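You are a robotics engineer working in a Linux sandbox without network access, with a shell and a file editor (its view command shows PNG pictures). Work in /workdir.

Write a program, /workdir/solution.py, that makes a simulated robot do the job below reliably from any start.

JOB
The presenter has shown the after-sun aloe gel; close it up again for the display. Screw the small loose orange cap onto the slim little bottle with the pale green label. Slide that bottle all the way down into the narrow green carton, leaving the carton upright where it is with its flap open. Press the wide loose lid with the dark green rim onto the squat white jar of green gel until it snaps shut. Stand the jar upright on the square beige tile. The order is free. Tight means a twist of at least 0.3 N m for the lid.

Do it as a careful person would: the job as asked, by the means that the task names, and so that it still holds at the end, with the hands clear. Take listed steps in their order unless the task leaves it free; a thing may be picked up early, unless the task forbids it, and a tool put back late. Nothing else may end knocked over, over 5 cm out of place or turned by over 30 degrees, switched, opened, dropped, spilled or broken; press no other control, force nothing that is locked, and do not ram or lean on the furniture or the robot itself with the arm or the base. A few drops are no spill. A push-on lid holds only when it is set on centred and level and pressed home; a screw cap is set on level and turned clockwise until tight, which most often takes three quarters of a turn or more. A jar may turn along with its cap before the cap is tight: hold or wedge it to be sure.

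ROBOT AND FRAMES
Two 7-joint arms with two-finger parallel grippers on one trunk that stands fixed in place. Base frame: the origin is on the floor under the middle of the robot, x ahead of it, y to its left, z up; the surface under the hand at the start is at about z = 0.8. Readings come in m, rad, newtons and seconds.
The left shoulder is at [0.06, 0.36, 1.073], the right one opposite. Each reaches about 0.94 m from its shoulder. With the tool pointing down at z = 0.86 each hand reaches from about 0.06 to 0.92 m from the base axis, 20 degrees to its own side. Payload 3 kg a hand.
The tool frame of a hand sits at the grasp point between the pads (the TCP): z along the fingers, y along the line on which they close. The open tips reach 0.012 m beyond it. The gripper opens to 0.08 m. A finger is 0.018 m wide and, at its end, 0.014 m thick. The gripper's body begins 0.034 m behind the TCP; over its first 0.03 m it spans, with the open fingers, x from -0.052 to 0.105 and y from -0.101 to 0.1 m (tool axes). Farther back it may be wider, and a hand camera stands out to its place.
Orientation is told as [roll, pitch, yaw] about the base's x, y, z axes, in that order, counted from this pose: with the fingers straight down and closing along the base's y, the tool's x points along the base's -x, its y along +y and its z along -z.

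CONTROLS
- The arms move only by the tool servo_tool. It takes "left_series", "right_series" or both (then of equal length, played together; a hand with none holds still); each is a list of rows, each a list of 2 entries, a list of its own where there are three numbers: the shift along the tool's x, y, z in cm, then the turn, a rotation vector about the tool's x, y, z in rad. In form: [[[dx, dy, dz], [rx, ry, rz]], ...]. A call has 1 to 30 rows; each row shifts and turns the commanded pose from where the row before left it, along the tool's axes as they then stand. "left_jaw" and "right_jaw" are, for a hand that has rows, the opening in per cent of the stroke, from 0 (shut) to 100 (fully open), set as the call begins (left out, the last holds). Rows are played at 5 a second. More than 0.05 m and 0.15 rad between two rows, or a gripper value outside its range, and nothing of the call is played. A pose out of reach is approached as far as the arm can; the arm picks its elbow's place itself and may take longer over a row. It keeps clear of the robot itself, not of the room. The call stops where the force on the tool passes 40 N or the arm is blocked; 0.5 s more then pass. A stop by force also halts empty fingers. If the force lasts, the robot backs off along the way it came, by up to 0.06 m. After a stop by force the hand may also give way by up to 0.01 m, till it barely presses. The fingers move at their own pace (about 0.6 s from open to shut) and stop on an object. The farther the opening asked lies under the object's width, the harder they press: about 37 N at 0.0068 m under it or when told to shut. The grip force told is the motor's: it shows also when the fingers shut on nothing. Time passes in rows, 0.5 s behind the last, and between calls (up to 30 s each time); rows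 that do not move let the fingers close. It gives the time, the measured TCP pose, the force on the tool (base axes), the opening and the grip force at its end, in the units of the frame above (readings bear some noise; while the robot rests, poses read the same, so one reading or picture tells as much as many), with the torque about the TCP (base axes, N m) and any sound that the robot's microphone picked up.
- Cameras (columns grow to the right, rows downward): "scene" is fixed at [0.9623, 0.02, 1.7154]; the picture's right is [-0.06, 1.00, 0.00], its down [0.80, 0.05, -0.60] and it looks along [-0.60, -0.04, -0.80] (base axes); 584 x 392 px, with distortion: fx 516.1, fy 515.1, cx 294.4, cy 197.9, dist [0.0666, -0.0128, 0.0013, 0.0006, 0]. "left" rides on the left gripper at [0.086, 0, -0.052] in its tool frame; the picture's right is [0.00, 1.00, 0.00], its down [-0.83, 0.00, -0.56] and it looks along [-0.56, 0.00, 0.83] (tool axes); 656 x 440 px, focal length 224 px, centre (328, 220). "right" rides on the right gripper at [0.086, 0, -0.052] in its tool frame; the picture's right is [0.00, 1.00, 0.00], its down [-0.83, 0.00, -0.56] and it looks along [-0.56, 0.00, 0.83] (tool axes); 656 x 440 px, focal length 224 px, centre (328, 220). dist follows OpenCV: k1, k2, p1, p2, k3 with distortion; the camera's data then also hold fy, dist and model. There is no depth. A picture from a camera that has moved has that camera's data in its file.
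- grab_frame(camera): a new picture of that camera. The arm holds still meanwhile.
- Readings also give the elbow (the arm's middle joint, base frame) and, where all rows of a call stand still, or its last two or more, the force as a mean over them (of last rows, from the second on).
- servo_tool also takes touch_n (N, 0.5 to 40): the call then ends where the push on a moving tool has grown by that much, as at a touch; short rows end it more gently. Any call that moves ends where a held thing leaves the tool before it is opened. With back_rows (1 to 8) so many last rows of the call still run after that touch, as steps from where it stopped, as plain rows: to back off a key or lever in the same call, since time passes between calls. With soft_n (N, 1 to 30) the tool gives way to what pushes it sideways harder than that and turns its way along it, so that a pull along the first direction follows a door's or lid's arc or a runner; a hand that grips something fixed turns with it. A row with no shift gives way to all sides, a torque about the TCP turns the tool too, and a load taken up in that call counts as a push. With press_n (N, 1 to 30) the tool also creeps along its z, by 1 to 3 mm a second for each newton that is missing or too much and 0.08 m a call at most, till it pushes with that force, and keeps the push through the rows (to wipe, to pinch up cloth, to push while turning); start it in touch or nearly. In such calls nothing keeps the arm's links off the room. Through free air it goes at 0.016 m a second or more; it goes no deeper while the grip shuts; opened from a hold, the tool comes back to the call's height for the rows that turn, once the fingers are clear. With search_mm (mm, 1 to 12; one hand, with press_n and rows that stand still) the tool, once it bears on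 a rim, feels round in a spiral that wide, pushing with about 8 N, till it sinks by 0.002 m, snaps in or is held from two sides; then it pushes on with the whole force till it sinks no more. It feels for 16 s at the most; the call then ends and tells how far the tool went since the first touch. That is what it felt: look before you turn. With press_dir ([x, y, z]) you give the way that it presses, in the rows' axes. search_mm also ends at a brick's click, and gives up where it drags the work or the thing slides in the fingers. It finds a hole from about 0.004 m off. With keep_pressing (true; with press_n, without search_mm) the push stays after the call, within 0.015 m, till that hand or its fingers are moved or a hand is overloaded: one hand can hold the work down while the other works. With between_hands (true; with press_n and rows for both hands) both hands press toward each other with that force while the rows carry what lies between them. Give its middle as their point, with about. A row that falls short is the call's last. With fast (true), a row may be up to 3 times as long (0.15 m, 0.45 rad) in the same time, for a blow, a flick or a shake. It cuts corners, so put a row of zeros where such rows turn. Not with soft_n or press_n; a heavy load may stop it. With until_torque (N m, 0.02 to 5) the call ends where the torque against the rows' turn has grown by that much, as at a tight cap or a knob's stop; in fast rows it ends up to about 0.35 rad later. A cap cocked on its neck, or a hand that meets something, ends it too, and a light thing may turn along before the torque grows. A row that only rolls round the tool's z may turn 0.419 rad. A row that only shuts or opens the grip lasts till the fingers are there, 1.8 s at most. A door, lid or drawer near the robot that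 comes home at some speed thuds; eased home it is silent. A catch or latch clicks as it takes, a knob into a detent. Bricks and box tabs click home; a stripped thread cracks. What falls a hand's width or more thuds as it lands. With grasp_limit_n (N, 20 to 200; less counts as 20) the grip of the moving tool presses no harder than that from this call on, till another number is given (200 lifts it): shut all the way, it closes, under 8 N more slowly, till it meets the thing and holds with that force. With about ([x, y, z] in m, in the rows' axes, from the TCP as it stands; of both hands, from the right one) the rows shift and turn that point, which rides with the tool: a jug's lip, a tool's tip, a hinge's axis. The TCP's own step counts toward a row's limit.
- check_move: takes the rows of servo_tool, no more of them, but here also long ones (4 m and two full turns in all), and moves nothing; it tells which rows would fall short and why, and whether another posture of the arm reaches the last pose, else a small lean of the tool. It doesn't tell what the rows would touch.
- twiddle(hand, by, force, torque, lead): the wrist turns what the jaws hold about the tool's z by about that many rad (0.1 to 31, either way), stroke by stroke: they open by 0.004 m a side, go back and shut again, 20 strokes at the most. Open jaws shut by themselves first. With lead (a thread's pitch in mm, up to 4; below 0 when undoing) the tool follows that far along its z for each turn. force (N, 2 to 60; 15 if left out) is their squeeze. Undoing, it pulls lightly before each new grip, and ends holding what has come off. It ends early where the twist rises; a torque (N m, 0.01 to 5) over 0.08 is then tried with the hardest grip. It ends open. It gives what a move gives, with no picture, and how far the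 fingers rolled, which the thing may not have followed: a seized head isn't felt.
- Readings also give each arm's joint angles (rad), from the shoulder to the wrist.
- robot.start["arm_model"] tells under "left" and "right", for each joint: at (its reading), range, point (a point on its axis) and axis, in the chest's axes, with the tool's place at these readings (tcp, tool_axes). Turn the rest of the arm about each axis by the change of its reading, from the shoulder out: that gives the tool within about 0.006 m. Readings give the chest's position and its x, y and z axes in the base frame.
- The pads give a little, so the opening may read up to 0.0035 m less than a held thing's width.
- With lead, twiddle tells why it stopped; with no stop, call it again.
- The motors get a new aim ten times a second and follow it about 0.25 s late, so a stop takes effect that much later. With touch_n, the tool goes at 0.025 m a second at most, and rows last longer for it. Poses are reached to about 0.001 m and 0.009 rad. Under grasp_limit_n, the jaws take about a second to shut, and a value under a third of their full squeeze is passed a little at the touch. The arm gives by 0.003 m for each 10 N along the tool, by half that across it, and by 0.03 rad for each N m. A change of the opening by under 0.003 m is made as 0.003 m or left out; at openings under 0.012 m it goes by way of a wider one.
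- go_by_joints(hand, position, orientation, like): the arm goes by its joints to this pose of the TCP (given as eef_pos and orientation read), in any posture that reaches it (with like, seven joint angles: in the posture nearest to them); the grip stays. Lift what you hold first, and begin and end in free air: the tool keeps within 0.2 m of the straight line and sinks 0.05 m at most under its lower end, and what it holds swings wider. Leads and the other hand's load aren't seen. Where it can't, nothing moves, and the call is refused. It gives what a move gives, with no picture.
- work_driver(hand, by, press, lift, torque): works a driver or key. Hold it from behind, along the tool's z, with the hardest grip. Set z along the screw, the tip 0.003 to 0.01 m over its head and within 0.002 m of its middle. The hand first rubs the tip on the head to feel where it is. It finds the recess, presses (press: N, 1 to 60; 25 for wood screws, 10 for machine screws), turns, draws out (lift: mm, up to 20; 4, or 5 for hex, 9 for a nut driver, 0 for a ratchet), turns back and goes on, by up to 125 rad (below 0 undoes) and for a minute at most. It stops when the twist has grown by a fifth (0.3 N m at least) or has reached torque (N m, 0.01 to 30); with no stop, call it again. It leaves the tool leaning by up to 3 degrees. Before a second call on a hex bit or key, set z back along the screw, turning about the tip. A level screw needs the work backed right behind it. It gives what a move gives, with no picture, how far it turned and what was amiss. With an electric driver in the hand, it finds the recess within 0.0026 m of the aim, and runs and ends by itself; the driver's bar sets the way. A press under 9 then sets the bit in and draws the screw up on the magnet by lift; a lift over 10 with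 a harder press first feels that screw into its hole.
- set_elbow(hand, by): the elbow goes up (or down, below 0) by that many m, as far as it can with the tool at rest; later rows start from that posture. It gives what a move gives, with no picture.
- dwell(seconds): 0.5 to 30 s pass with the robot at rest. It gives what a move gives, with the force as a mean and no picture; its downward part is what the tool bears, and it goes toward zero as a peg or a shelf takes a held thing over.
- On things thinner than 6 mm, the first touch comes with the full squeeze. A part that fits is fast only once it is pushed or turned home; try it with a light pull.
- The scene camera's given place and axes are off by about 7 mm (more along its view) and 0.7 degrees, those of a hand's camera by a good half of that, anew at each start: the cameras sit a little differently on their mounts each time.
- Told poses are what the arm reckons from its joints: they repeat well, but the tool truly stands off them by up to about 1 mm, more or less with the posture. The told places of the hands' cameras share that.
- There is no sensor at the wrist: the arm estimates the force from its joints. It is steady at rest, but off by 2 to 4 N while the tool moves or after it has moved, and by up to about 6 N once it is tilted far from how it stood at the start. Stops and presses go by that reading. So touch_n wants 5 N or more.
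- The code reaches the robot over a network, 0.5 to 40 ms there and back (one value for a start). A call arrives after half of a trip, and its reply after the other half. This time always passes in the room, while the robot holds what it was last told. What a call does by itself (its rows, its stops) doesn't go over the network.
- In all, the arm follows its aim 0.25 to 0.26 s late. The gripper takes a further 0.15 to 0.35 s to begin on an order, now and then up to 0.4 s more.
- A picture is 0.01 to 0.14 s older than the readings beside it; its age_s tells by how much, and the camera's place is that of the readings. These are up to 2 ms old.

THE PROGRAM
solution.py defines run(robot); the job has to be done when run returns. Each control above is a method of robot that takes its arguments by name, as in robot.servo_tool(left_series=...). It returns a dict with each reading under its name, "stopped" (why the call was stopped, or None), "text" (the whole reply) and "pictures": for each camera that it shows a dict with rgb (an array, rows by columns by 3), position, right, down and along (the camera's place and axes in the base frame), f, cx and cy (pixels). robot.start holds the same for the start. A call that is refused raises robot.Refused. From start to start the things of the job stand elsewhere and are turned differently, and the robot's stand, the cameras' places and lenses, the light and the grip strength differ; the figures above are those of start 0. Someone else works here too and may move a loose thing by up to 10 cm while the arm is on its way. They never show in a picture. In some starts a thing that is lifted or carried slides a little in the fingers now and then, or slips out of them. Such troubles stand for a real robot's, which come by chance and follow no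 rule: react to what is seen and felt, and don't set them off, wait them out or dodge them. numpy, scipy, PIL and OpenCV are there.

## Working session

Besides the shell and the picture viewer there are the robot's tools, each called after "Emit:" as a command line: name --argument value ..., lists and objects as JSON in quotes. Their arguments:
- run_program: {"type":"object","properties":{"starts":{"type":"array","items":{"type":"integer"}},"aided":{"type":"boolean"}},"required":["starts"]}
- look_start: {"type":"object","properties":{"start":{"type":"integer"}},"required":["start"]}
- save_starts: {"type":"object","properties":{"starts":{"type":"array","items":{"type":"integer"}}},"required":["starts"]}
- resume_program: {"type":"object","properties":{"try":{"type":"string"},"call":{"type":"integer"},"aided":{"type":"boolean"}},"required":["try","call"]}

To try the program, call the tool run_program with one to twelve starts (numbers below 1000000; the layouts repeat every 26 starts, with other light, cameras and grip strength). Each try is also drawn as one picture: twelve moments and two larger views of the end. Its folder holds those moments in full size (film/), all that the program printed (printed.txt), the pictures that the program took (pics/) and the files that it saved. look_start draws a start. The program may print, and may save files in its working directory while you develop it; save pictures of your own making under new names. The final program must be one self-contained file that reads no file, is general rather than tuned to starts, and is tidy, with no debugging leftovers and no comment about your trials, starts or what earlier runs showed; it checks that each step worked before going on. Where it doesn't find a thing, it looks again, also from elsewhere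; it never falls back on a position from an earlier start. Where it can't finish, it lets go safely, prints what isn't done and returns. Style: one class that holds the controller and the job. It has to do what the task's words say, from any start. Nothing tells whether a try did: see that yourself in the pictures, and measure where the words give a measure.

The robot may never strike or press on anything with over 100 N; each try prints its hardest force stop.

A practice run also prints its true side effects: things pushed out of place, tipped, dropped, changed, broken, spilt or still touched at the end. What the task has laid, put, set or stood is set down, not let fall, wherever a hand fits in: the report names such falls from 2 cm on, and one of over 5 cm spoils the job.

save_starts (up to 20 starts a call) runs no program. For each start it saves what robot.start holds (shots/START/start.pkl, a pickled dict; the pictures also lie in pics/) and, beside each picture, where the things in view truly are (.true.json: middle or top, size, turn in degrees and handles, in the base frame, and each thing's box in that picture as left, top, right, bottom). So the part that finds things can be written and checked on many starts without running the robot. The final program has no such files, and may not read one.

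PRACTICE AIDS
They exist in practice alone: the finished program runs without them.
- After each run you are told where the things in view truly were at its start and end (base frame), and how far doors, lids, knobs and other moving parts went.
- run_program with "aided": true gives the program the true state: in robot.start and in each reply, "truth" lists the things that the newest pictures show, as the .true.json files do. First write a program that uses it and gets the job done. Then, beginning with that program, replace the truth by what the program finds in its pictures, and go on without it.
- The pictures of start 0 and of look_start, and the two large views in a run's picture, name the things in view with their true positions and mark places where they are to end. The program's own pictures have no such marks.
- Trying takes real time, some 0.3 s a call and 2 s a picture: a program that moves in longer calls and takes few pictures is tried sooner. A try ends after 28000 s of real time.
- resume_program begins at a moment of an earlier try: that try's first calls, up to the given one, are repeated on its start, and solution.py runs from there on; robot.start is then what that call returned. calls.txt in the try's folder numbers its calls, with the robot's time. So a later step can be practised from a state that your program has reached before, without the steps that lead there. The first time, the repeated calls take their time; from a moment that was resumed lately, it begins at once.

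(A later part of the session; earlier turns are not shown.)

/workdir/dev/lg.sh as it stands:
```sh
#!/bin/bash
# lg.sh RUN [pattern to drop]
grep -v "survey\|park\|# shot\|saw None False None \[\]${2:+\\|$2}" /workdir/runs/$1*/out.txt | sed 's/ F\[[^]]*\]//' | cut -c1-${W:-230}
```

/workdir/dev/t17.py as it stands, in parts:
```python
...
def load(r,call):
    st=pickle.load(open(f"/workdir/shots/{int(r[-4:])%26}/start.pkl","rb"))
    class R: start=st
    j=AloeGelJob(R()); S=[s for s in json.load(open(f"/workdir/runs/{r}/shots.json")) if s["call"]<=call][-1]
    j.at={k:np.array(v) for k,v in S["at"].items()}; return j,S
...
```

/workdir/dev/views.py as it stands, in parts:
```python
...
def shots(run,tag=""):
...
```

```bash
cd /workdir/dev; W=200 ./lg.sh 030_start3028 | grep -n "lid\|SETBACK\|jar" | head -120
```

```text
1:  # found {'carton': (0.93, [0.4, -0.6, 0.0], 0.0), 'bottle': (0.79, [1.2, -0.4, 0.0], 0.0), 'jar': (0.89, [-0.1, 0.1, -0.5], 0.0), 'lid': (0.84, [1.2, -0.1, 0.0], 0.0), 'cap': (0.84, [-0.1, 0.4, 0.0]
81:  # saw lid True (0.98, [0.1, 1.0, 0.0]) []
83:  # saw lid True (0.93, [-0.8, 0.9, 0.0]) []
87:105 t169 take/pick l [0.5496,-0.0887,0.8392][0.0,0.0,-0.827] Tz-0.07/0.13 o0.0707 g33.9    lid[0.55,-0.09,0.829]y-90t0
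88:106 t170 take/pick l [0.5493,-0.0895,0.8746][0.0,0.0,-0.827] Tz0.04/0.19 o0.0707 g33.8    lid[0.55,-0.091,0.865]y-90t0
89:  # held lid 0.96 [ 0.001  -0.0001 -0.0153  0.0042  0.0002  0.    ] [-0.1, 0.7, -0.7]
90:108 t173 approach/travel l [0.4902,0.2571,0.9272][-0.003,-0.005,-0.318] Tz0.03/0.06 o0.0707 g33.5    lid[0.491,0.256,0.917]y-61t0
91:  # held lid 0.99 [ 0.0009 -0.0001 -0.0153  0.0076 -0.0011  0.    ] [0.1, 0.6, -0.1]
92:  # saw jar True (0.98, [-0.7, 0.9, -0.5]) []
93:110 t175 shut_jar/set_on l [0.4892,0.2586,0.8688][-0.005,0.0,-0.32] Tz0.0/0.04 o0.0707 g34.0    lid[0.49,0.258,0.859]y-61t0
94:111 t176 set_on/touch l [0.4893,0.2581,0.8632][-0.005,0.002,-0.32] Tz0.14/0.03 o0.0711 g34.1  TOUCH  lid[0.491,0.258,0.853]y-61t3
95:112 t177 shut_jar/set_on l [0.4887,0.2593,0.8691][-0.01,0.002,-0.325] Tz-0.05/0.04 o0.0711 g33.9    lid[0.49,0.258,0.859]y-61t3
96:113 t178 set_on/touch l [0.4882,0.2589,0.8624][-0.01,0.002,-0.325] Tz-0.01/0.14 o0.0711 g34.0  TOUCH  jar[0.49,0.258,0.825]y-87t0 lid[0.49,0.258,0.852]y-61t3
97:114 t179 shut_jar/set_on l [0.4908,0.2576,0.8694][-0.009,0.0,-0.325] Tz0.0/0.09 o0.0711 g33.7    lid[0.492,0.257,0.859]y-61t3
98:115 t181 set_on/touch l [0.4907,0.2572,0.8631][-0.005,0.003,-0.325] Tz-0.03/0.12 o0.0711 g34.1  TOUCH  lid[0.492,0.257,0.853]y-61t3
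99:116 t182 shut_jar/set_on l [0.4896,0.2593,0.8685][-0.005,0.004,-0.318] Tz-0.09/0.12 o0.0711 g33.4    lid[0.491,0.259,0.858]y-61t3
100:117 t183 set_on/touch l [0.4897,0.2589,0.8635][-0.009,-0.004,-0.318] Tz-0.04/0.19 o0.0711 g34.0  TOUCH  lid[0.491,0.258,0.853]y-61t1
101:118 t184 shut_jar/set_on l [0.4888,0.2587,0.8696][-0.005,0.002,-0.325] Tz0.01/0.09 o0.0699 g31.5    lid[0.49,0.258,0.859]y-51t1
102:119 t186 set_on/touch l [0.4892,0.2584,0.8637][-0.005,0.004,-0.325] Tz-0.02/0.02 o0.0699 g31.5  TOUCH  lid[0.49,0.258,0.853]y-51t1
103:120 t187 shut_jar/set_on l [0.4892,0.2583,0.869][-0.011,-0.005,-0.316] Tz-0.04/0.02 o0.0699 g31.3    lid[0.49,0.258,0.858]y-50t1
104:121 t188 set_on/touch l [0.4897,0.2579,0.8643][-0.009,-0.005,-0.318] Tz-0.02/0.17 o0.0699 g31.3  TOUCH  jar[0.491,0.258,0.825]y-87t0 lid[0.491,0.257,0.854]y-50t1
105:122 t189 shut_jar/set_on l [0.4898,0.2594,0.869][-0.008,0.009,-0.325] Tz0.07/0.13 o0.0699 g31.0    lid[0.491,0.259,0.858]y-51t1
106:123 t190 set_on/touch l [0.4898,0.2589,0.8639][-0.009,0.009,-0.323] Tz-0.01/0.06 o0.0699 g31.6  TOUCH  lid[0.491,0.258,0.853]y-51t1
107:124 t191 shut_jar/set_on l [0.4884,0.2578,0.8684][-0.005,-0.004,-0.323] Tz-0.05/0.11 o0.0699 g31.0    jar[0.49,0.258,0.825]y-87t0 lid[0.49,0.257,0.858]y-51t0
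108:125 t192 set_on/touch l [0.4888,0.2582,0.8645][-0.005,-0.004,-0.323] Tz0.0/0.1 o0.0699 g31.4  TOUCH  lid[0.49,0.258,0.854]y-51t0
109:126 t193 shut_jar/set_on l [0.4908,0.2586,0.8683][-0.014,0.0,-0.314] Tz0.0/0.15 o0.0699 g31.2    lid[0.492,0.258,0.858]y-50t1
110:127 t194 set_on/touch l [0.4908,0.2588,0.8641][-0.012,0.002,-0.314] Tz0.04/0.15 o0.0699 g31.1  TOUCH  lid[0.492,0.258,0.854]y-50t1
111:128 t195 shut_jar/set_on l [0.488,0.2584,0.8692][-0.002,0.004,-0.328] Tz0.01/0.16 o0.0699 g31.7    lid[0.489,0.258,0.859]y-51t1
112:129 t197 set_on/touch l [0.4881,0.259,0.8642][-0.003,-0.002,-0.326] Tz0.21/0.13 o0.0699 g30.6  TOUCH  lid[0.489,0.258,0.854]y-51t1
113:130 t198 shut_jar/set_on l [0.4901,0.2566,0.8684][-0.01,0.002,-0.326] Tz-0.03/0.14 o0.0699 g31.3    lid[0.491,0.256,0.858]y-51t1
114:131 t199 set_on/touch l [0.4898,0.2569,0.8648][-0.01,0.003,-0.318] Tz-0.06/0.09 o0.0699 g31.3  TOUCH  lid[0.491,0.256,0.854]y-50t1
115:132 t200 shut_jar/set_on l [0.4903,0.2604,0.8687][-0.011,0.002,-0.324] Tz-0.08/0.09 o0.0699 g30.9    lid[0.491,0.26,0.858]y-51t1
116:133 t201 set_on/touch l [0.4902,0.2604,0.8643][-0.011,0.004,-0.324] Tz0.1/0.06 o0.0699 g31.2  TOUCH  lid[0.491,0.26,0.854]y-51t1
117:134 t202 shut_jar/set_on l [0.4883,0.2571,0.8689][-0.004,-0.004,-0.325] Tz-0.04/-0.08 o0.0699 g31.1    lid[0.489,0.257,0.858]y-51t0
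118:135 t203 set_on/touch l [0.4881,0.2576,0.8643][-0.002,-0.004,-0.325] Tz-0.11/-0.01 o0.0699 g31.3  TOUCH  lid[0.489,0.257,0.854]y-51t0
119:136 t204 shut_jar/set_on l [0.4914,0.2576,0.8688][-0.01,0.002,-0.316] Tz-0.04/0.01 o0.0699 g30.7    lid[0.493,0.257,0.858]y-50t1
120:137 t205 set_on/touch l [0.4908,0.2582,0.8647][-0.01,0.002,-0.318] Tz0.07/0.0 o0.0699 g31.4  TOUCH  lid[0.492,0.258,0.854]y-50t1
121:138 t206 shut_jar/set_on l [0.489,0.2601,0.8683][-0.01,0.002,-0.316] Tz-0.05/0.0 o0.0699 g30.9    lid[0.49,0.26,0.858]y-50t1
122:139 t207 set_on/touch l [0.4891,0.2595,0.8641][-0.007,0.009,-0.325] Tz0.16/0.08 o0.0699 g30.8  TOUCH  lid[0.49,0.259,0.854]y-51t1
123:140 t208 shut_jar/set_on l [0.4887,0.2567,0.8693][-0.004,-0.004,-0.326] Tz0.17/0.14 o0.0699 g31.3    jar[0.49,0.258,0.825]y-88t0 lid[0.49,0.256,0.859]y-51t1
124:141 t209 set_on/touch l [0.4888,0.2569,0.8644][-0.002,-0.004,-0.325] Tz0.04/0.07 o0.0699 g31.2  TOUCH  jar[0.49,0.258,0.825]y-87t0 lid[0.49,0.256,0.854]y-51t0
125:142 t210 shut_jar/set_on l [0.4906,0.2597,0.8689][-0.011,0.002,-0.316] Tz-0.09/0.09 o0.0699 g31.2    lid[0.492,0.259,0.858]y-50t1
126:143 t212 set_on/touch l [0.4914,0.2593,0.8639][-0.011,0.002,-0.318] Tz-0.04/0.12 o0.0699 g31.1  TOUCH  jar[0.49,0.258,0.825]y-88t0 lid[0.493,0.259,0.853]y-50t1
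127:144 t212 shut_jar/set_on l [0.4877,0.2587,0.8686][-0.011,0.002,-0.318] Tz0.12/0.17 o0.0699 g30.7    lid[0.489,0.258,0.858]y-50t1
128:145 t214 set_on/touch l [0.4871,0.2591,0.8646][-0.008,0.002,-0.323] Tz0.01/0.11 o0.0699 g31.1  TOUCH  jar[0.49,0.258,0.825]y-87t0 lid[0.488,0.258,0.854]y-51t1
129:146 t215 shut_jar/set_on l [0.4915,0.2563,0.868][-0.009,0.0,-0.321] Tz0.04/0.04 o0.0699 g31.2    lid[0.492,0.256,0.858]y-51t1
130:147 t216 set_on/touch l [0.4911,0.2566,0.8647][-0.009,0.002,-0.323] Tz-0.05/-0.06 o0.0699 g31.2  TOUCH  lid[0.492,0.256,0.854]y-51t0
131:148 t217 shut_jar/set_on l [0.4892,0.2609,0.8685][-0.009,0.002,-0.323] Tz-0.03/-0.06 o0.0699 g31.1    lid[0.49,0.26,0.858]y-51t1
132:149 t218 set_on/touch l [0.4889,0.2608,0.8642][-0.009,0.0,-0.321] Tz0.05/0.09 o0.0699 g30.6  TOUCH  lid[0.49,0.26,0.854]y-51t1
133:  # SETBACK RuntimeError: the lid does not go over the rim
134:150 t220 let_go l [0.489,0.2604,0.9137][-0.009,0.0,-0.321] Tz-0.01/0.2 o0.0699 g31.1    lid[0.49,0.26,0.903]y-51t1
135:  # held lid 0.95 [ 0.0009 -0.0001 -0.0157  0.0079 -0.0022  0.    ] [-0.2, -0.1, -0.0]
136:152 t223 put/travel l [0.5403,0.3996,0.8464][0.0,-0.002,0.342] Tz0.0/0.06 o0.0699 g31.3    lid[0.542,0.4,0.836]y-13t0
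137:153 t227 put/touch l [0.54,0.3999,0.8152][0.0,-0.002,0.342] Tz0.07/0.04 o0.0699 g31.4  TOUCH  lid[0.541,0.4,0.805]y-13t0
140:  # found {'full carton': (0.92, [0.5, -0.3, 0.0], 0.0), 'jar': (0.9, [0.3, 0.5, -0.5], 0.0), 'lid': (0.85, [-0.6, 1.8, 0.0], 0.0), 'tile': (0.88, [3.1, 1.2, 0.0], 0.0)} missing [] 1955
143:  # saw lid True (0.96, [0.1, 0.7, 0.0]) []
145:  # saw lid True (0.92, [-0.1, 0.8, 0.0]) []
148:177 t275 pick/jaws l [0.5411,0.4007,0.8138][0.0,-0.002,-1.571] Tz-0.03/-0.03 o0.0699 g34.1    lid[0.542,0.4,0.805]y-12t0
149:178 t276 take/pick l [0.5408,0.4012,0.8386][0.0,0.0,-1.571] Tz-0.04/0.06 o0.0699 g34.3    lid[0.541,0.401,0.83]y-12t0
150:179 t277 take/pick l [0.5409,0.401,0.8741][-0.002,0.0,-1.571] Tz-0.13/-0.02 o0.06 g0.0    lid[0.542,0.4,0.818]y-11t0
151:  # held lid 0.08 [-0.0001  0.     -0.0138  0.      0.002   0.    ] [-1.1, 1.1, 60.3]
152:  # SETBACK RuntimeError: the lid does not sit well in the fingers
154:  # found {'full carton': (0.93, [0.4, -0.3, 0.0], 0.0), 'jar': (0.9, [0.5, 0.3, -0.5], 0.0), 'lid': (0.82, [-1.1, 1.7, 0.0], 0.0), 'tile': (0.89, [3.7, 0.8, 0.0], 0.0)} missing [] 1974
157:  # saw lid True (0.97, [-0.3, 0.6, 0.0]) []
159:  # saw lid True (0.95, [-0.8, 0.7, 0.0]) []
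163:204 t320 take/pick l [0.5411,0.4008,0.8385][-0.003,-0.002,-1.047] Tz0.02/0.08 o0.0711 g34.1    lid[0.542,0.4,0.829]y-11t0
164:205 t321 take/pick l [0.5409,0.4006,0.8741][-0.002,0.005,-1.048] Tz-0.06/0.11 o0.0711 g33.9    lid[0.542,0.4,0.865]y-11t0
165:  # held lid 1.0 [ 0.0008 -0.     -0.0145  0.0073  0.0009  0.    ] [-0.8, -0.1, -0.4]
166:207 t323 approach/travel l [0.4913,0.2579,0.9263][-0.004,0.005,-1.187] Tz0.04/0.12 o0.0711 g34.0    lid[0.492,0.257,0.917]y-19t0
167:  # held lid 0.97 [ 0.0008 -0.     -0.0145  0.0093 -0.0008  0.    ] [-0.5, 0.2, -0.2]
168:  # saw jar True (0.98, [-0.6, 0.7, -0.5]) []
169:209 t324 shut_jar/set_on l [0.4897,0.2595,0.8679][-0.001,-0.002,-1.195] Tz0.12/0.02 o0.0711 g33.8    lid[0.49,0.259,0.859]y-20t0
170:210 t326 set_on/touch l [0.4896,0.2597,0.8587][-0.001,-0.002,-1.195] Tz0.03/0.08 o0.0711 g34.2  TOUCH  lid[0.49,0.259,0.849]y-20t0
171:211 t327 stand_jar/shut_jar l [0.4899,0.2596,0.8585][-0.001,-0.004,-1.195] Tz0.03/0.08 o0.0711 g33.8    lid[0.491,0.259,0.849]y-20t0
172:212 t328 stand_jar/shut_jar l [0.4899,0.2593,0.8573][-0.003,-0.004,-1.195] Tz0.02/0.08 o0.0711 g34.1   snap jar[0.49,0.258,0.824]y-87t0 lid[0.49,0.258,0.848]y-20t0
173:213 t330 stand_jar/shut_jar l [0.4902,0.2592,0.8816][-0.013,-0.005,-1.196] Tz0.06/0.08 o0.0711 g34.0    jar[0.49,0.258,0.849]y-87t0 lid[0.491,0.258,0.873]y-20t0
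174:214 t334 approach/travel l [0.3209,-0.2659,0.9789][-0.002,0.003,-0.914] Tz-0.01/0.01 o0.0711 g34.0    jar[0.321,-0.267,0.946]y-71t0 lid[0.321,-0.267,0.97]y-3t0
175:215 t335 approach/travel l [0.3194,-0.2643,0.9786][-0.002,0.003,-0.914] Tz0.13/0.1 o0.0711 g33.3    jar[0.32,-0.265,0.946]y-71t0 lid[0.32,-0.265,0.97]y-3t0
176:  # held shut jar 1.01 [ 0.0007  0.0002 -0.0585  0.0054  0.0031  0.    ] [-0.2, 0.2, -1.4]
178:217 t339 put/travel l [0.3166,-0.264,0.9005][0.002,-0.004,-2.48] Tz-0.01/0.09 o0.0711 g33.7    jar[0.316,-0.265,0.868]y-161t0 lid[0.316,-0.265,0.892]y-93t0
179:218 t343 put/touch l [0.3169,-0.2643,0.8693][0.0,-0.002,-2.489] Tz-0.04/0.11 o0.0711 g34.5  TOUCH  jar[0.316,-0.265,0.837]y-161t0 lid[0.316,-0.265,0.86]y-94t0
181:220 t345 stand_jar/put l [0.3162,-0.2632,0.9194][0.0,-0.004,-2.489] Tz-0.04/0.01 o0.0802 g0.0    
182:  # found {'full carton': (0.92, [0.3, -0.3, 0.0], 0.0), 'shut jar': (0.82, [1.8, -0.2, -0.5], 0.0), 'tile': (0.83, [3.0, 1.2, 0.0], 0.0)} missing [] 1978
```

```bash
cd /workdir/runs; for d in 0[12]* 030*; do f=$d/out.txt; [ -f $f ] || continue; n=$(grep -c "shut_jar/set_on" $f); m=$(grep -c "screw_cap_on/set_on" $f); [ $n -gt 0 ] && echo "$d lid:$n cap:$m $(grep 'shut_jar/set_on' $f | head -1 | grep -o 'o0\.[0-9]*') $(grep '# held lid' $f | sed -n 2p | cut -c1-110)"; done; cat /workdir/dev/src/x_dev.py
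```

```text
011_start1058 lid:1 cap:1 o0.0709   # held lid 0.99 [ 0.0001 -0.0001 -0.0144  0.0018 -0.0028  0.    ] [0.1, -0.0, 0.2]
011_start1062 lid:1 cap:1 o0.071   # held lid 0.98 [-0.0002  0.     -0.0131 -0.0069 -0.0018  0.    ] [-0.2, 0.0, 0.2]
013_start2001 lid:1 cap:1 o0.0702   # held lid 0.9 [ 0.0001 -0.0001 -0.0141  0.0034 -0.0102  0.    ] [0.6, -0.1, 0.5]
016_start2002 lid:1 cap:1 o0.0707   # held lid 1.0 [-0.0001  0.     -0.014  -0.0006 -0.0155  0.    ] [0.4, 0.0, -0.8]
016_start2003 lid:1 cap:1 o0.0709   # held lid 0.96 [-0.0004 -0.0001 -0.0139  0.0007 -0.0041  0.    ] [0.0, 0.4, 0.3]
016_start2004 lid:1 cap:1 o0.0699   # held lid 0.81 [ 0.0002 -0.0001 -0.0141 -0.0039 -0.007   0.    ] [-0.1, -0.1, -0.4]
016_start2005 lid:4 cap:1 o0.0703   # held lid 0.75 [ 0.0007 -0.0006 -0.0142 -0.0127 -0.0007  0.    ] [-0.3, 0.6, 0.2]
017_start2006 lid:1 cap:1 o0.07   # held lid 0.97 [ 0.0008  0.     -0.014   0.0027 -0.0059  0.    ] [0.2, -0.3, -0.2]
017_start2007 lid:1 cap:1 o0.0711   # held lid 0.99 [-0.0003  0.     -0.0142 -0.0047 -0.0005  0.    ] [0.7, -0.0, -0.1]
017_start2008 lid:2 cap:1 o0.071   # held lid 0.97 [ 0.0007 -0.0001 -0.0136  0.0064 -0.0004  0.    ] [-0.1, -0.0, 0.3]
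018_start2010 lid:1 cap:1 o0.071   # held lid 1.0 [-0.0001  0.0001 -0.0139  0.0011 -0.0027  0.    ] [-0.1, 0.1, -0.2]
018_start2011 lid:1 cap:5 o0.0711   # held lid 0.91 [ 0.0006  0.0001 -0.0139  0.0019 -0.0001  0.    ] [-0.1, -0.1, 0.3]
018_start2012 lid:1 cap:1 o0.0706   # held lid 1.0 [ 0.0004  0.0001 -0.0129 -0.0009 -0.0087  0.    ] [0.4, 0.8, -0.1]
018_start2013 lid:1 cap:0 o0.0699   # held lid 0.95 [ 4.400e-03  1.000e-04 -1.650e-02  2.000e-04 -3.022e-01  0.000e+00] [-0.5, 0.1, 0.3]
018_start2014 lid:1 cap:5 o0.0709   # held lid 1.01 [-0.0007 -0.     -0.0139  0.0041 -0.0146  0.    ] [0.1, 0.1, 0.5]
018_start2015 lid:1 cap:1 o0.0707   # held lid 0.98 [ 0.0008 -0.     -0.0147 -0.0046 -0.0099  0.    ] [-0.2, 0.4, -0.1]
018_start2016 lid:1 cap:1 o0.0708   # held lid 0.9 [-0.0002  0.0001 -0.0137  0.0011  0.0046  0.    ] [0.2, -0.1, 0.3]
018_start2017 lid:2 cap:1 o0.071   # held lid 0.99 [-0.0007 -0.     -0.0134 -0.0058 -0.0092  0.    ] [0.4, 0.2, 0.5]
020_start2011 lid:1 cap:1 o0.0711   # held lid 1.0 [-0.      0.     -0.0145 -0.0033 -0.006   0.    ] [0.5, -0.4, -0.1]
020_start2013 lid:1 cap:1 o0.0711   # held lid 1.0 [-0.0004  0.0001 -0.014  -0.0027 -0.0076  0.    ] [-0.2, 0.5, 0.7]
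020_start2014 lid:1 cap:3 o0.0709   # held lid 0.97 [-0.0005 -0.     -0.0133 -0.0001 -0.0148  0.    ] [0.6, -0.6, 0.0]
020_start2015 lid:1 cap:1 o0.071   # held lid 0.96 [-0.0005  0.0001 -0.0128  0.0028 -0.0041  0.    ] [-0.3, 0.1, -0.4]
020_start2018 lid:1 cap:3 o0.0701   # held lid 0.98 [ 0.0007 -0.0001 -0.0177 -0.      0.0054  0.    ] [-0.3, 0.1, -0.2]
020_start2019 lid:1 cap:1 o0.07   # held lid 0.99 [ 0.0004 -0.     -0.0143  0.0035 -0.0066  0.    ] [-0.4, -0.2, -0.3]
020_start2020 lid:1 cap:1 o0.0709   # held lid 0.99 [ 0.0001 -0.0001 -0.0139 -0.0003  0.0069  0.    ] [-0.5, 0.5, 0.1]
020_start2021 lid:1 cap:1 o0.0699   # held lid 0.89 [ 0.0003 -0.0001 -0.0137 -0.0018 -0.0168  0.    ] [-0.5, 0.8, -0.7]
020_start2022 lid:1 cap:1 o0.0699   # held lid 0.98 [ 0.0004  0.     -0.0139  0.      0.003   0.    ] [-0.3, 0.2, 0.4]
020_start2023 lid:2 cap:1 o0.07   # held lid 0.99 [-0.0001  0.0001 -0.0138 -0.0069 -0.0028  0.    ] [0.1, 0.7, 0.1]
020_start2024 lid:1 cap:1 o0.071   # held lid 1.0 [ 0.0003 -0.0001 -0.0139  0.003  -0.0064  0.    ] [-0.3, 0.3, -0.5]
020_start2025 lid:9 cap:1 o0.0702   # held lid 0.99 [ 0.0003  0.0001 -0.0138  0.0035  0.0024  0.    ] [0.0, 0.8, -0.3]
021_start2010 lid:1 cap:1 o0.0703   # held lid 1.0 [-0.0007  0.0001 -0.0138 -0.0034 -0.0049  0.    ] [-0.4, 0.0, -0.4]
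021_start2011 lid:1 cap:1 o0.0703   # held lid 1.0 [ 0.001   0.0001 -0.0141  0.0019 -0.0051  0.    ] [0.6, -0.4, 0.4]
021_start2013 lid:1 cap:1 o0.0703   # held lid 0.96 [ 0.0002  0.0001 -0.0134 -0.0001 -0.0089  0.    ] [-0.3, 0.4, 0.0]
021_start2015 lid:1 cap:1 o0.07   # held lid 0.97 [ 0.0005 -0.     -0.0179 -0.0031 -0.0118  0.    ] [0.2, -0.1, 0.4]
021_start2019 lid:1 cap:1 o0.07   # held lid 0.97 [ 0.0005 -0.0001 -0.0149  0.001  -0.0002  0.    ] [-0.7, 0.8, -0.3]
021_start2021 lid:1 cap:1 o0.0711   # held lid 0.9 [ 0.0003 -0.     -0.014   0.0008 -0.0182  0.    ] [-1.1, 0.9, -0.5]
023_start2010 lid:1 cap:1 o0.0706   # held lid 0.98 [ 0.0001  0.0001 -0.014   0.0017 -0.0059  0.    ] [-0.7, 0.8, 0.2]
023_start2013 lid:1 cap:3 o0.0701   # held lid 0.97 [ 0.0048  0.     -0.0155  0.0007 -0.3058  0.    ] [0.6, 0.5, -0.2]
023_start2016 lid:1 cap:1 o0.0708   # held lid 0.86 [ 0.0007 -0.0004 -0.0028 -0.0505 -0.2013  0.    ] [-0.1, 0.0, -0.5]
023_start2018 lid:1 cap:1 o0.071   # held lid 1.0 [ 0.0009 -0.0001 -0.0136  0.0036  0.0019  0.    ] [-0.1, -0.3, -0.4]
025_start2020 lid:1 cap:0 o0.0708   # held lid 0.97 [ 0.0011 -0.     -0.0143  0.0025  0.0045  0.    ] [-0.0, -0.2, -0.4]
026_start2028 lid:1 cap:1 o0.0703   # held lid 1.01 [ 0.0003 -0.0001 -0.0137 -0.0009  0.0032  0.    ] [0.2, -0.6, 0.2]
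026_start2029 lid:1 cap:1 o0.0706   # held lid 0.99 [ 0.0009 -0.0001 -0.0145  0.003  -0.0003  0.    ] [-0.5, -0.0, 0.2]
026_start2030 lid:1 cap:2 o0.0704   # held lid 0.93 [ 0.0004 -0.0002 -0.0139  0.0038 -0.0038  0.    ] [-0.2, 0.2, 0.1]
026_start2031 lid:1 cap:6 o0.0711   # held lid 1.01 [-0.0003  0.0001 -0.014  -0.0002 -0.0061  0.    ] [0.8, 0.3, 0.3]
026_start2032 lid:1 cap:1 o0.0706   # held lid 0.95 [-0.      0.     -0.0133 -0.001  -0.0071  0.    ] [0.7, 0.6, 0.9]
026_start2033 lid:1 cap:8 o0.0704   # held lid 0.96 [-0.0005  0.     -0.0129 -0.0001 -0.0063  0.    ] [1.1, -0.2, 0.3]
026_start2034 lid:4 cap:1 o0.0708   # held lid 0.98 [ 0.      0.     -0.0145 -0.0059  0.0013  0.    ] [-0.2, 0.8, -0.5]
026_start2035 lid:1 cap:1 o0.071   # held lid 0.99 [ 0.0001 -0.0001 -0.0134  0.0051 -0.0062  0.    ] [-0.0, 0.4, 0.0]
026_start2036 lid:1 cap:3 o0.0707   # held lid 1.01 [ 0.      0.0001 -0.0132  0.0014 -0.0014  0.    ] [1.2, 0.3, -0.3]
026_start2037 lid:1 cap:1 o0.0709   # held lid 1.0 [-0.0002  0.     -0.0141 -0.0007  0.0013  0.    ] [0.2, 1.1, 0.5]
026_start2038 lid:1 cap:1 o0.0703   # held lid 1.0 [ 0.0004 -0.     -0.014  -0.0006  0.0009  0.    ] [-0.1, -0.6, -0.6]
026_start2039 lid:1 cap:1 o0.0708   # held lid 1.0 [ 0.0004  0.0001 -0.0145  0.0037  0.0021  0.    ] [-0.1, -0.1, -0.1]
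030_start3028 lid:21 cap:6 o0.0707   # held lid 0.99 [ 0.0009 -0.0001 -0.0153  0.0076 -0.0011  0.    ] [0.1, 0.6, -0.1]
030_start3034 lid:1 cap:3 o0.0709   # held lid 0.99 [-0.0007  0.0001 -0.0132 -0.0023 -0.0029  0.    ] [0.8, 0.2, 1.1]
030_start3035 lid:1 cap:1 o0.0701   # held lid 0.9 [ 0.0003 -0.0001 -0.0139  0.0008 -0.004   0.    ] [-0.2, -0.0, -0.4]
030_start3039 lid:21 cap:1 o0.0699   # held lid 0.99 [ 0.0008  0.     -0.0174 -0.0002 -0.0025  0.    ] [1.0, 0.1, 0.2]


import json, traceback, time
class Dev(AloeGelJob):
    def __init__(self, robot):
        super().__init__(robot)
        self.f = open("out.txt", "w"); self.T = {}; self.calls = 0; self.shots = []; self.absorb(robot.start)
    def absorb(self, reply):
        for t in reply.get("truth") or []:
            n = t["name"]
            if n == "lid": n = "cap" if t["size"][0] < 0.04 else "lid"
            if n == "gel carton" and "top" in t: continue
            n = {"aloe gel bottle": "bottle", "aloe gel jar": "jar", "gel carton": "carton", "swatch tile": "tile"}.get(n, n)
            if n in ("cap", "bottle", "jar", "lid", "carton", "tile"): self.T[n] = t
    def note(self, *a):
        print("  #", *[np.round(x, 4) if isinstance(x, (float, np.ndarray)) else x for x in a], file=self.f, flush=True)
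    def who(self):
        return "/".join(list(dict.fromkeys(f.name for f in traceback.extract_stack()[:-2] if f.name not in ("glide", "servo", "sight", "run", "work", "<module>", "_run_code", "_run_module_as_main", "move", "look")))[-2:])
    def servo(self, hand, rows, **o):
        before = dict(self.T)
        s = super().servo(hand, rows, **o); self.calls += 1; self.absorb(self.now); n = self.now
        ch = [f"{k}{v['centre']}y{v['yaw']:.0f}t{v['tilt']}" for k, v in self.T.items() if k in before and (v["centre"], v["yaw"], v["tilt"]) != (before[k]["centre"], before[k]["yaw"], before[k]["tilt"])]
        print(f"{self.calls} t{n['time']:.0f} {self.who()} {hand[0]} {n[hand+'_eef_pos']}{n[hand+'_orientation']} F{n[hand+'_ft_force']} Tz{n[hand+'_torque'][2]}/{n[OTHER[hand]+'_torque'][2]} o{n[hand+"_opening"]} g{n[hand+"_gripper_force"]} {("E", n[hand+"_elbow"], np.round(n[hand+"_joint angles"],2).tolist()) if self.JOINTS or abs(n[hand+"_orientation"][1]) > 0.5 else ""} {('TOUCH' if 'as much as was asked' in (s or '') else s or '')[:120]} {n.pop('heard', '')} {' '.join(ch)}".replace(", ", ","), file=self.f, flush=True)
        return s
    def look(self, hand):
        robot = self.robot; got = {}
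        class R:
            start = robot.start
            def grab_frame(s, camera): got.update(robot.grab_frame(camera=camera)); return got
        self.robot = R()
        try: v = super().look(hand)
        finally: self.robot = robot
        self.calls += 1; self.absorb(got); L = self.load[hand]
        self.shots.append(dict(call=self.calls, cam=hand, tag=self.who(), truth=dict(self.T), pose=self.pose(hand).tolist(), opening=self.opening(hand), load=L and (L[0], L[1].tolist()), at={k: p.tolist() for k, p in self.at.items()}))
        json.dump(self.shots, open("shots.json", "w")); self.note("shot", len(self.shots) - 1, self.who())
        return v
    def err(self, n, p):
        t = self.T.get({"capped bottle": "bottle", "shut jar": "jar", "full carton": "carton"}.get(n, n))
        if t is None: return np.round(p, 3).tolist()
        return np.round(1e3 * (placed(np.array([0, 0, t["size"][2] / 2]), p)[0] - t["centre"]), 1).tolist()
    def search(self, views, name, rest, reach):
        s, p = super().search(views, name, rest, reach); self.sc[name] = max(self.sc.get(name, 0), round(float(s), 2)); return s, p
    sc = {}; JOINTS = False
    def find_things(self, views):
        self.sc = {}; m = super().find_things(views)
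        self.note("found", {n: (self.sc[n], self.err(n, p), round(float(p[4]), 1)) for n, p in self.at.items()}, "missing", [(n, self.sc[n]) for n in m], len(self.clutter)); return m
    def observe(self, hand, wanted=None):
        old = dict(self.at); self.sc = {}; r = super().observe(hand, wanted)
        self.note("saw", wanted, r, wanted and (self.sc[wanted], self.err(wanted, self.at[wanted])), [("MOVED", n, self.sc[n], self.err(n, p)) for n, p in self.at.items() if n != wanted and p is not old[n] or np.linalg.norm((p - old[n])[:2]) > 0.012]); return r
    def judge(self, *a):
        r = super().judge(*a); self.best = max(getattr(self, "best", 0), r[0]); return r
    def inspect(self, hand, view):
        self.best = 0
        try: super().inspect(hand, view)
        finally: n, g = self.load[hand]; self.note("held", n, round(float(self.best), 2), g, self.err(n, self.held(hand, self.pose(hand))))
    def let_go(self, hand):
        if hand == "left": self.note("SETBACK", traceback.format_exc().strip().splitlines()[-1])
        super().let_go(hand)
```

```bash
cd /workdir/dev; cat > relyaw.py <<'EOF'
import re, glob, json, os
import numpy as np
rows=[]
for f in sorted(glob.glob('/workdir/runs/0[1-3]*/out.txt')):
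    d=os.path.dirname(f)
    try: shots=json.load(open(d+'/shots.json'))
    except Exception: continue
    L=open(f).read().splitlines()
    for part,base,tag in (('lid','jar','shut_jar/set_on'),('cap','bottle','screw_cap_on/set_on')):
        st={}; seq=[]
        for i,l in enumerate(L):
            m=re.match(r'(\d+) ',l)
            if not m: continue
            c=int(m.group(1))
            if base not in st:
                for s in shots:
                    if s['call']<=c and base in s['truth']: st[base]=(s['truth'][base]['centre'],s['truth'][base]['yaw'],0)
            for n,p,y,t in re.findall(r' (\w+)(\[[^\]]*\])y(-?\d+)t(\d+)',l): st[n]=(json.loads(p),int(y),int(t))
            if 'set_on/touch' in l and tag in L[i-1] and part in st and base in st:
                ok = tag not in L[i+1] and 'SETBACK' not in L[i+1]
                seq.append((ok,(st[part][1]-st[base][1]),st[part][2],np.round(1e3*(np.array(st[part][0])-st[base][0])[:2]).astype(int).tolist()))
        if seq: rows.append((part,os.path.basename(d),seq))
for part in ('lid','cap'):
    print(part)
    R=[(seq[0][1]%22.5,n,seq) for p,n,seq in rows if p==part]
    for r,n,seq in sorted(R):
        print(f'{r:5.1f} {seq[0][1]%30:5.1f}',n,len(seq),' '.join(f"{'+' if o else '-'}{d[0]},{d[1]}"+(f"t{t}" if t>1 else '') for o,y,t,d in seq[:10]))
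EOF
python relyaw.py
```

```text
lid
  0.0   0.0 020_start2019 1 +0,0
  0.0   0.0 020_start2020 1 +0,0
  0.0   0.0 023_start2018 1 +-1,0
  0.5  23.0 020_start2021 1 +0,0
  0.5   8.0 026_start2038 1 +0,0
  0.5  23.0 030_start3035 1 +0,0
  1.0   1.0 017_start2006 1 +0,0
  1.0  16.0 020_start2024 1 +0,0
  1.0   1.0 030_start3034 1 +1,1
  1.5   9.0 018_start2012 1 +0,1
  2.0  17.0 011_start1062 1 +0,0
  2.0  17.0 021_start2010 1 +0,0
  2.5  25.0 020_start2015 1 +0,0
  3.0   3.0 018_start2016 1 +1,0
  3.0  18.0 025_start2020 1 +0,0
  3.5  26.0 018_start2014 1 +0,0
  3.5  26.0 018_start2015 1 +0,0
  3.5  26.0 020_start2014 1 +1,0
  3.5  26.0 030_start3028 21 -0,1t3 -0,0t3 -2,-1t3 -1,0 -0,0 -0,-1 -0,0 -0,0 -2,0 --1,0
  4.0  19.0 026_start2034 4 -0,-1 -0,0 --1,-2 +0,0
  4.5  12.0 020_start2013 1 +0,0
  5.0  20.0 020_start2022 1 +0,0
  6.0   6.0 011_start1058 1 +0,0
  6.0  21.0 026_start2032 1 +0,0
  6.5  29.0 017_start2008 2 -0,-1 +0,0
  6.5  29.0 018_start2011 1 +1,0
  6.5  29.0 021_start2013 1 +0,0
  7.0  22.0 016_start2002 1 +0,0
  8.0   8.0 020_start2011 1 +0,0
  8.0   8.0 026_start2037 1 +0,0
  9.0  24.0 026_start2035 1 +0,0
  9.5  17.0 018_start2010 1 +1,0
  9.5  17.0 020_start2018 1 +0,0t2
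 10.5  18.0 026_start2036 1 +0,0
 11.0  11.0 026_start2029 1 +0,1
 12.0  12.0 016_start2005 4 -0,-1 -0,-1 -0,-1 +1,0
 12.0  27.0 020_start2025 9 -0,0 --2,0 --1,-1 -0,0 --1,0 -0,-1 --1,1 --1,-1 +1,-1
 13.0  28.0 018_start2017 2 -1,0t2 +1,0t2
 13.0  28.0 030_start3039 21 -0,0 --1,0 --1,-1 -0,0 --1,0 -0,-1 --1,1 --1,-1 -1,0 --1,0
 14.0  14.0 021_start2021 1 +0,0t4
 14.0  29.0 026_start2033 1 +0,0
 14.5   7.0 021_start2011 1 +0,0
 15.0   0.0 017_start2007 1 +0,0
 16.0   1.0 020_start2023 2 -0,0 +-1,0
 16.0   1.0 023_start2013 1 +1,1
 17.0  17.0 013_start2001 1 +0,0
 17.0   2.0 018_start2013 1 +0,0
 18.0   3.0 023_start2010 1 +0,0
 18.5  26.0 026_start2030 1 +0,1
 19.0   4.0 021_start2019 1 +0,0
 19.5  27.0 023_start2016 1 +1,1
 20.0  20.0 016_start2003 1 +0,0
 20.0  20.0 016_start2004 1 +0,0
 20.0  20.0 026_start2031 1 +0,0
 20.5  28.0 021_start2015 1 +1,0
 20.5  13.0 026_start2039 1 +0,0
 22.0  22.0 026_start2028 1 +0,1
cap
  0.0   0.0 011_start1062 1 +0,0
  0.0  15.0 018_start2014 5 -1,1 -1,2 -1,0 -1,3 +0,0
  0.0  15.0 020_start2014 3 -1,2 -1,1 +0,0
  0.0   0.0 020_start2024 1 +0,0
  0.5  23.0 021_start2015 1 +1,0
  0.5  23.0 023_start2016 1 +0,0
  0.5  23.0 026_start2036 3 -1,-1 -0,0 +0,1
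  1.0   1.0 015_start2001 1 +0,0
  1.0  16.0 030_start3028 6 --1,-1 --1,0 --1,-2 -0,0 --1,0 +0,0
  1.5   9.0 013_start2001 1 +0,0
  1.5  24.0 018_start2016 1 +0,0
  1.5  24.0 023_start2010 1 +1,0
  2.0   2.0 016_start2005 1 +0,0
  2.0   2.0 018_start2017 1 +-1,0
  2.0  17.0 021_start2019 1 +0,0
  2.0   2.0 026_start2031 6 -0,1 -0,1 -0,0 -1,1 --1,1 +1,0
  3.0  18.0 017_start2007 1 +0,1
  3.0   3.0 020_start2020 1 +0,1
  3.0   3.0 023_start2020 1 +0,1
  4.0  19.0 026_start2033 8 -2,0 -0,1 -2,0 -2,2 -0,1 -2,0 -1,2 +-1,0
  4.5  12.0 018_start2015 1 +0,1
  4.5  12.0 020_start2022 1 +0,0
  5.5  13.0 011_start1058 1 +0,0
  5.5  13.0 022_start2001 1 +0,0
  6.5  14.0 020_start2011 1 +0,0
  7.5  15.0 018_start2011 5 -1,0 -1,0 -1,-1 -1,1 +0,-1
  7.5  15.0 021_start2021 1 +0,0
  7.5  15.0 023_start2011 2 -0,0 +1,1
  7.5  15.0 026_start2030 2 -2,0 +0,0
  8.0   8.0 016_start2002 1 +0,0
  8.5   1.0 016_start2003 1 +0,0
  9.5  17.0 021_start2011 1 +0,0
 10.0  10.0 021_start2010 1 +0,0
 11.0  26.0 020_start2013 1 +1,1
 11.0  26.0 026_start2039 1 +1,0
 12.0  27.0 017_start2008 1 +0,0
 12.0  27.0 026_start2034 1 +0,0
 12.0  27.0 026_start2037 1 +0,1
 14.0  14.0 026_start2032 1 +0,0
 14.5  22.0 030_start3034 3 -0,1 -0,2 +0,0
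 15.0  15.0 017_start2006 1 +1,0
 15.0  15.0 018_start2012 1 +0,0
 15.0   0.0 026_start2029 1 +0,0
 15.0  15.0 026_start2038 1 +0,0
 15.5   8.0 026_start2035 1 +0,0
 16.5   9.0 020_start2019 1 +0,0
 17.0  17.0 020_start2021 1 +0,0
 17.5  25.0 020_start2023 1 +0,0
 18.0   3.0 016_start2004 1 +1,0
 18.0  18.0 023_start2013 3 -1,0 -0,2 +1,0
 18.5  11.0 021_start2013 1 +0,0
 19.5  12.0 023_start2018 1 +0,1
 20.0  20.0 030_start3035 1 +0,0
 20.5  13.0 020_start2015 1 +0,0
 20.5  13.0 020_start2018 3 -1,1 -0,1 +0,-1
 20.5  13.0 020_start2025 1 +0,0
 20.5  28.0 026_start2028 1 +0,0
 20.5  13.0 030_start3039 1 +0,0
 22.0  22.0 018_start2010 1 +0,0
```

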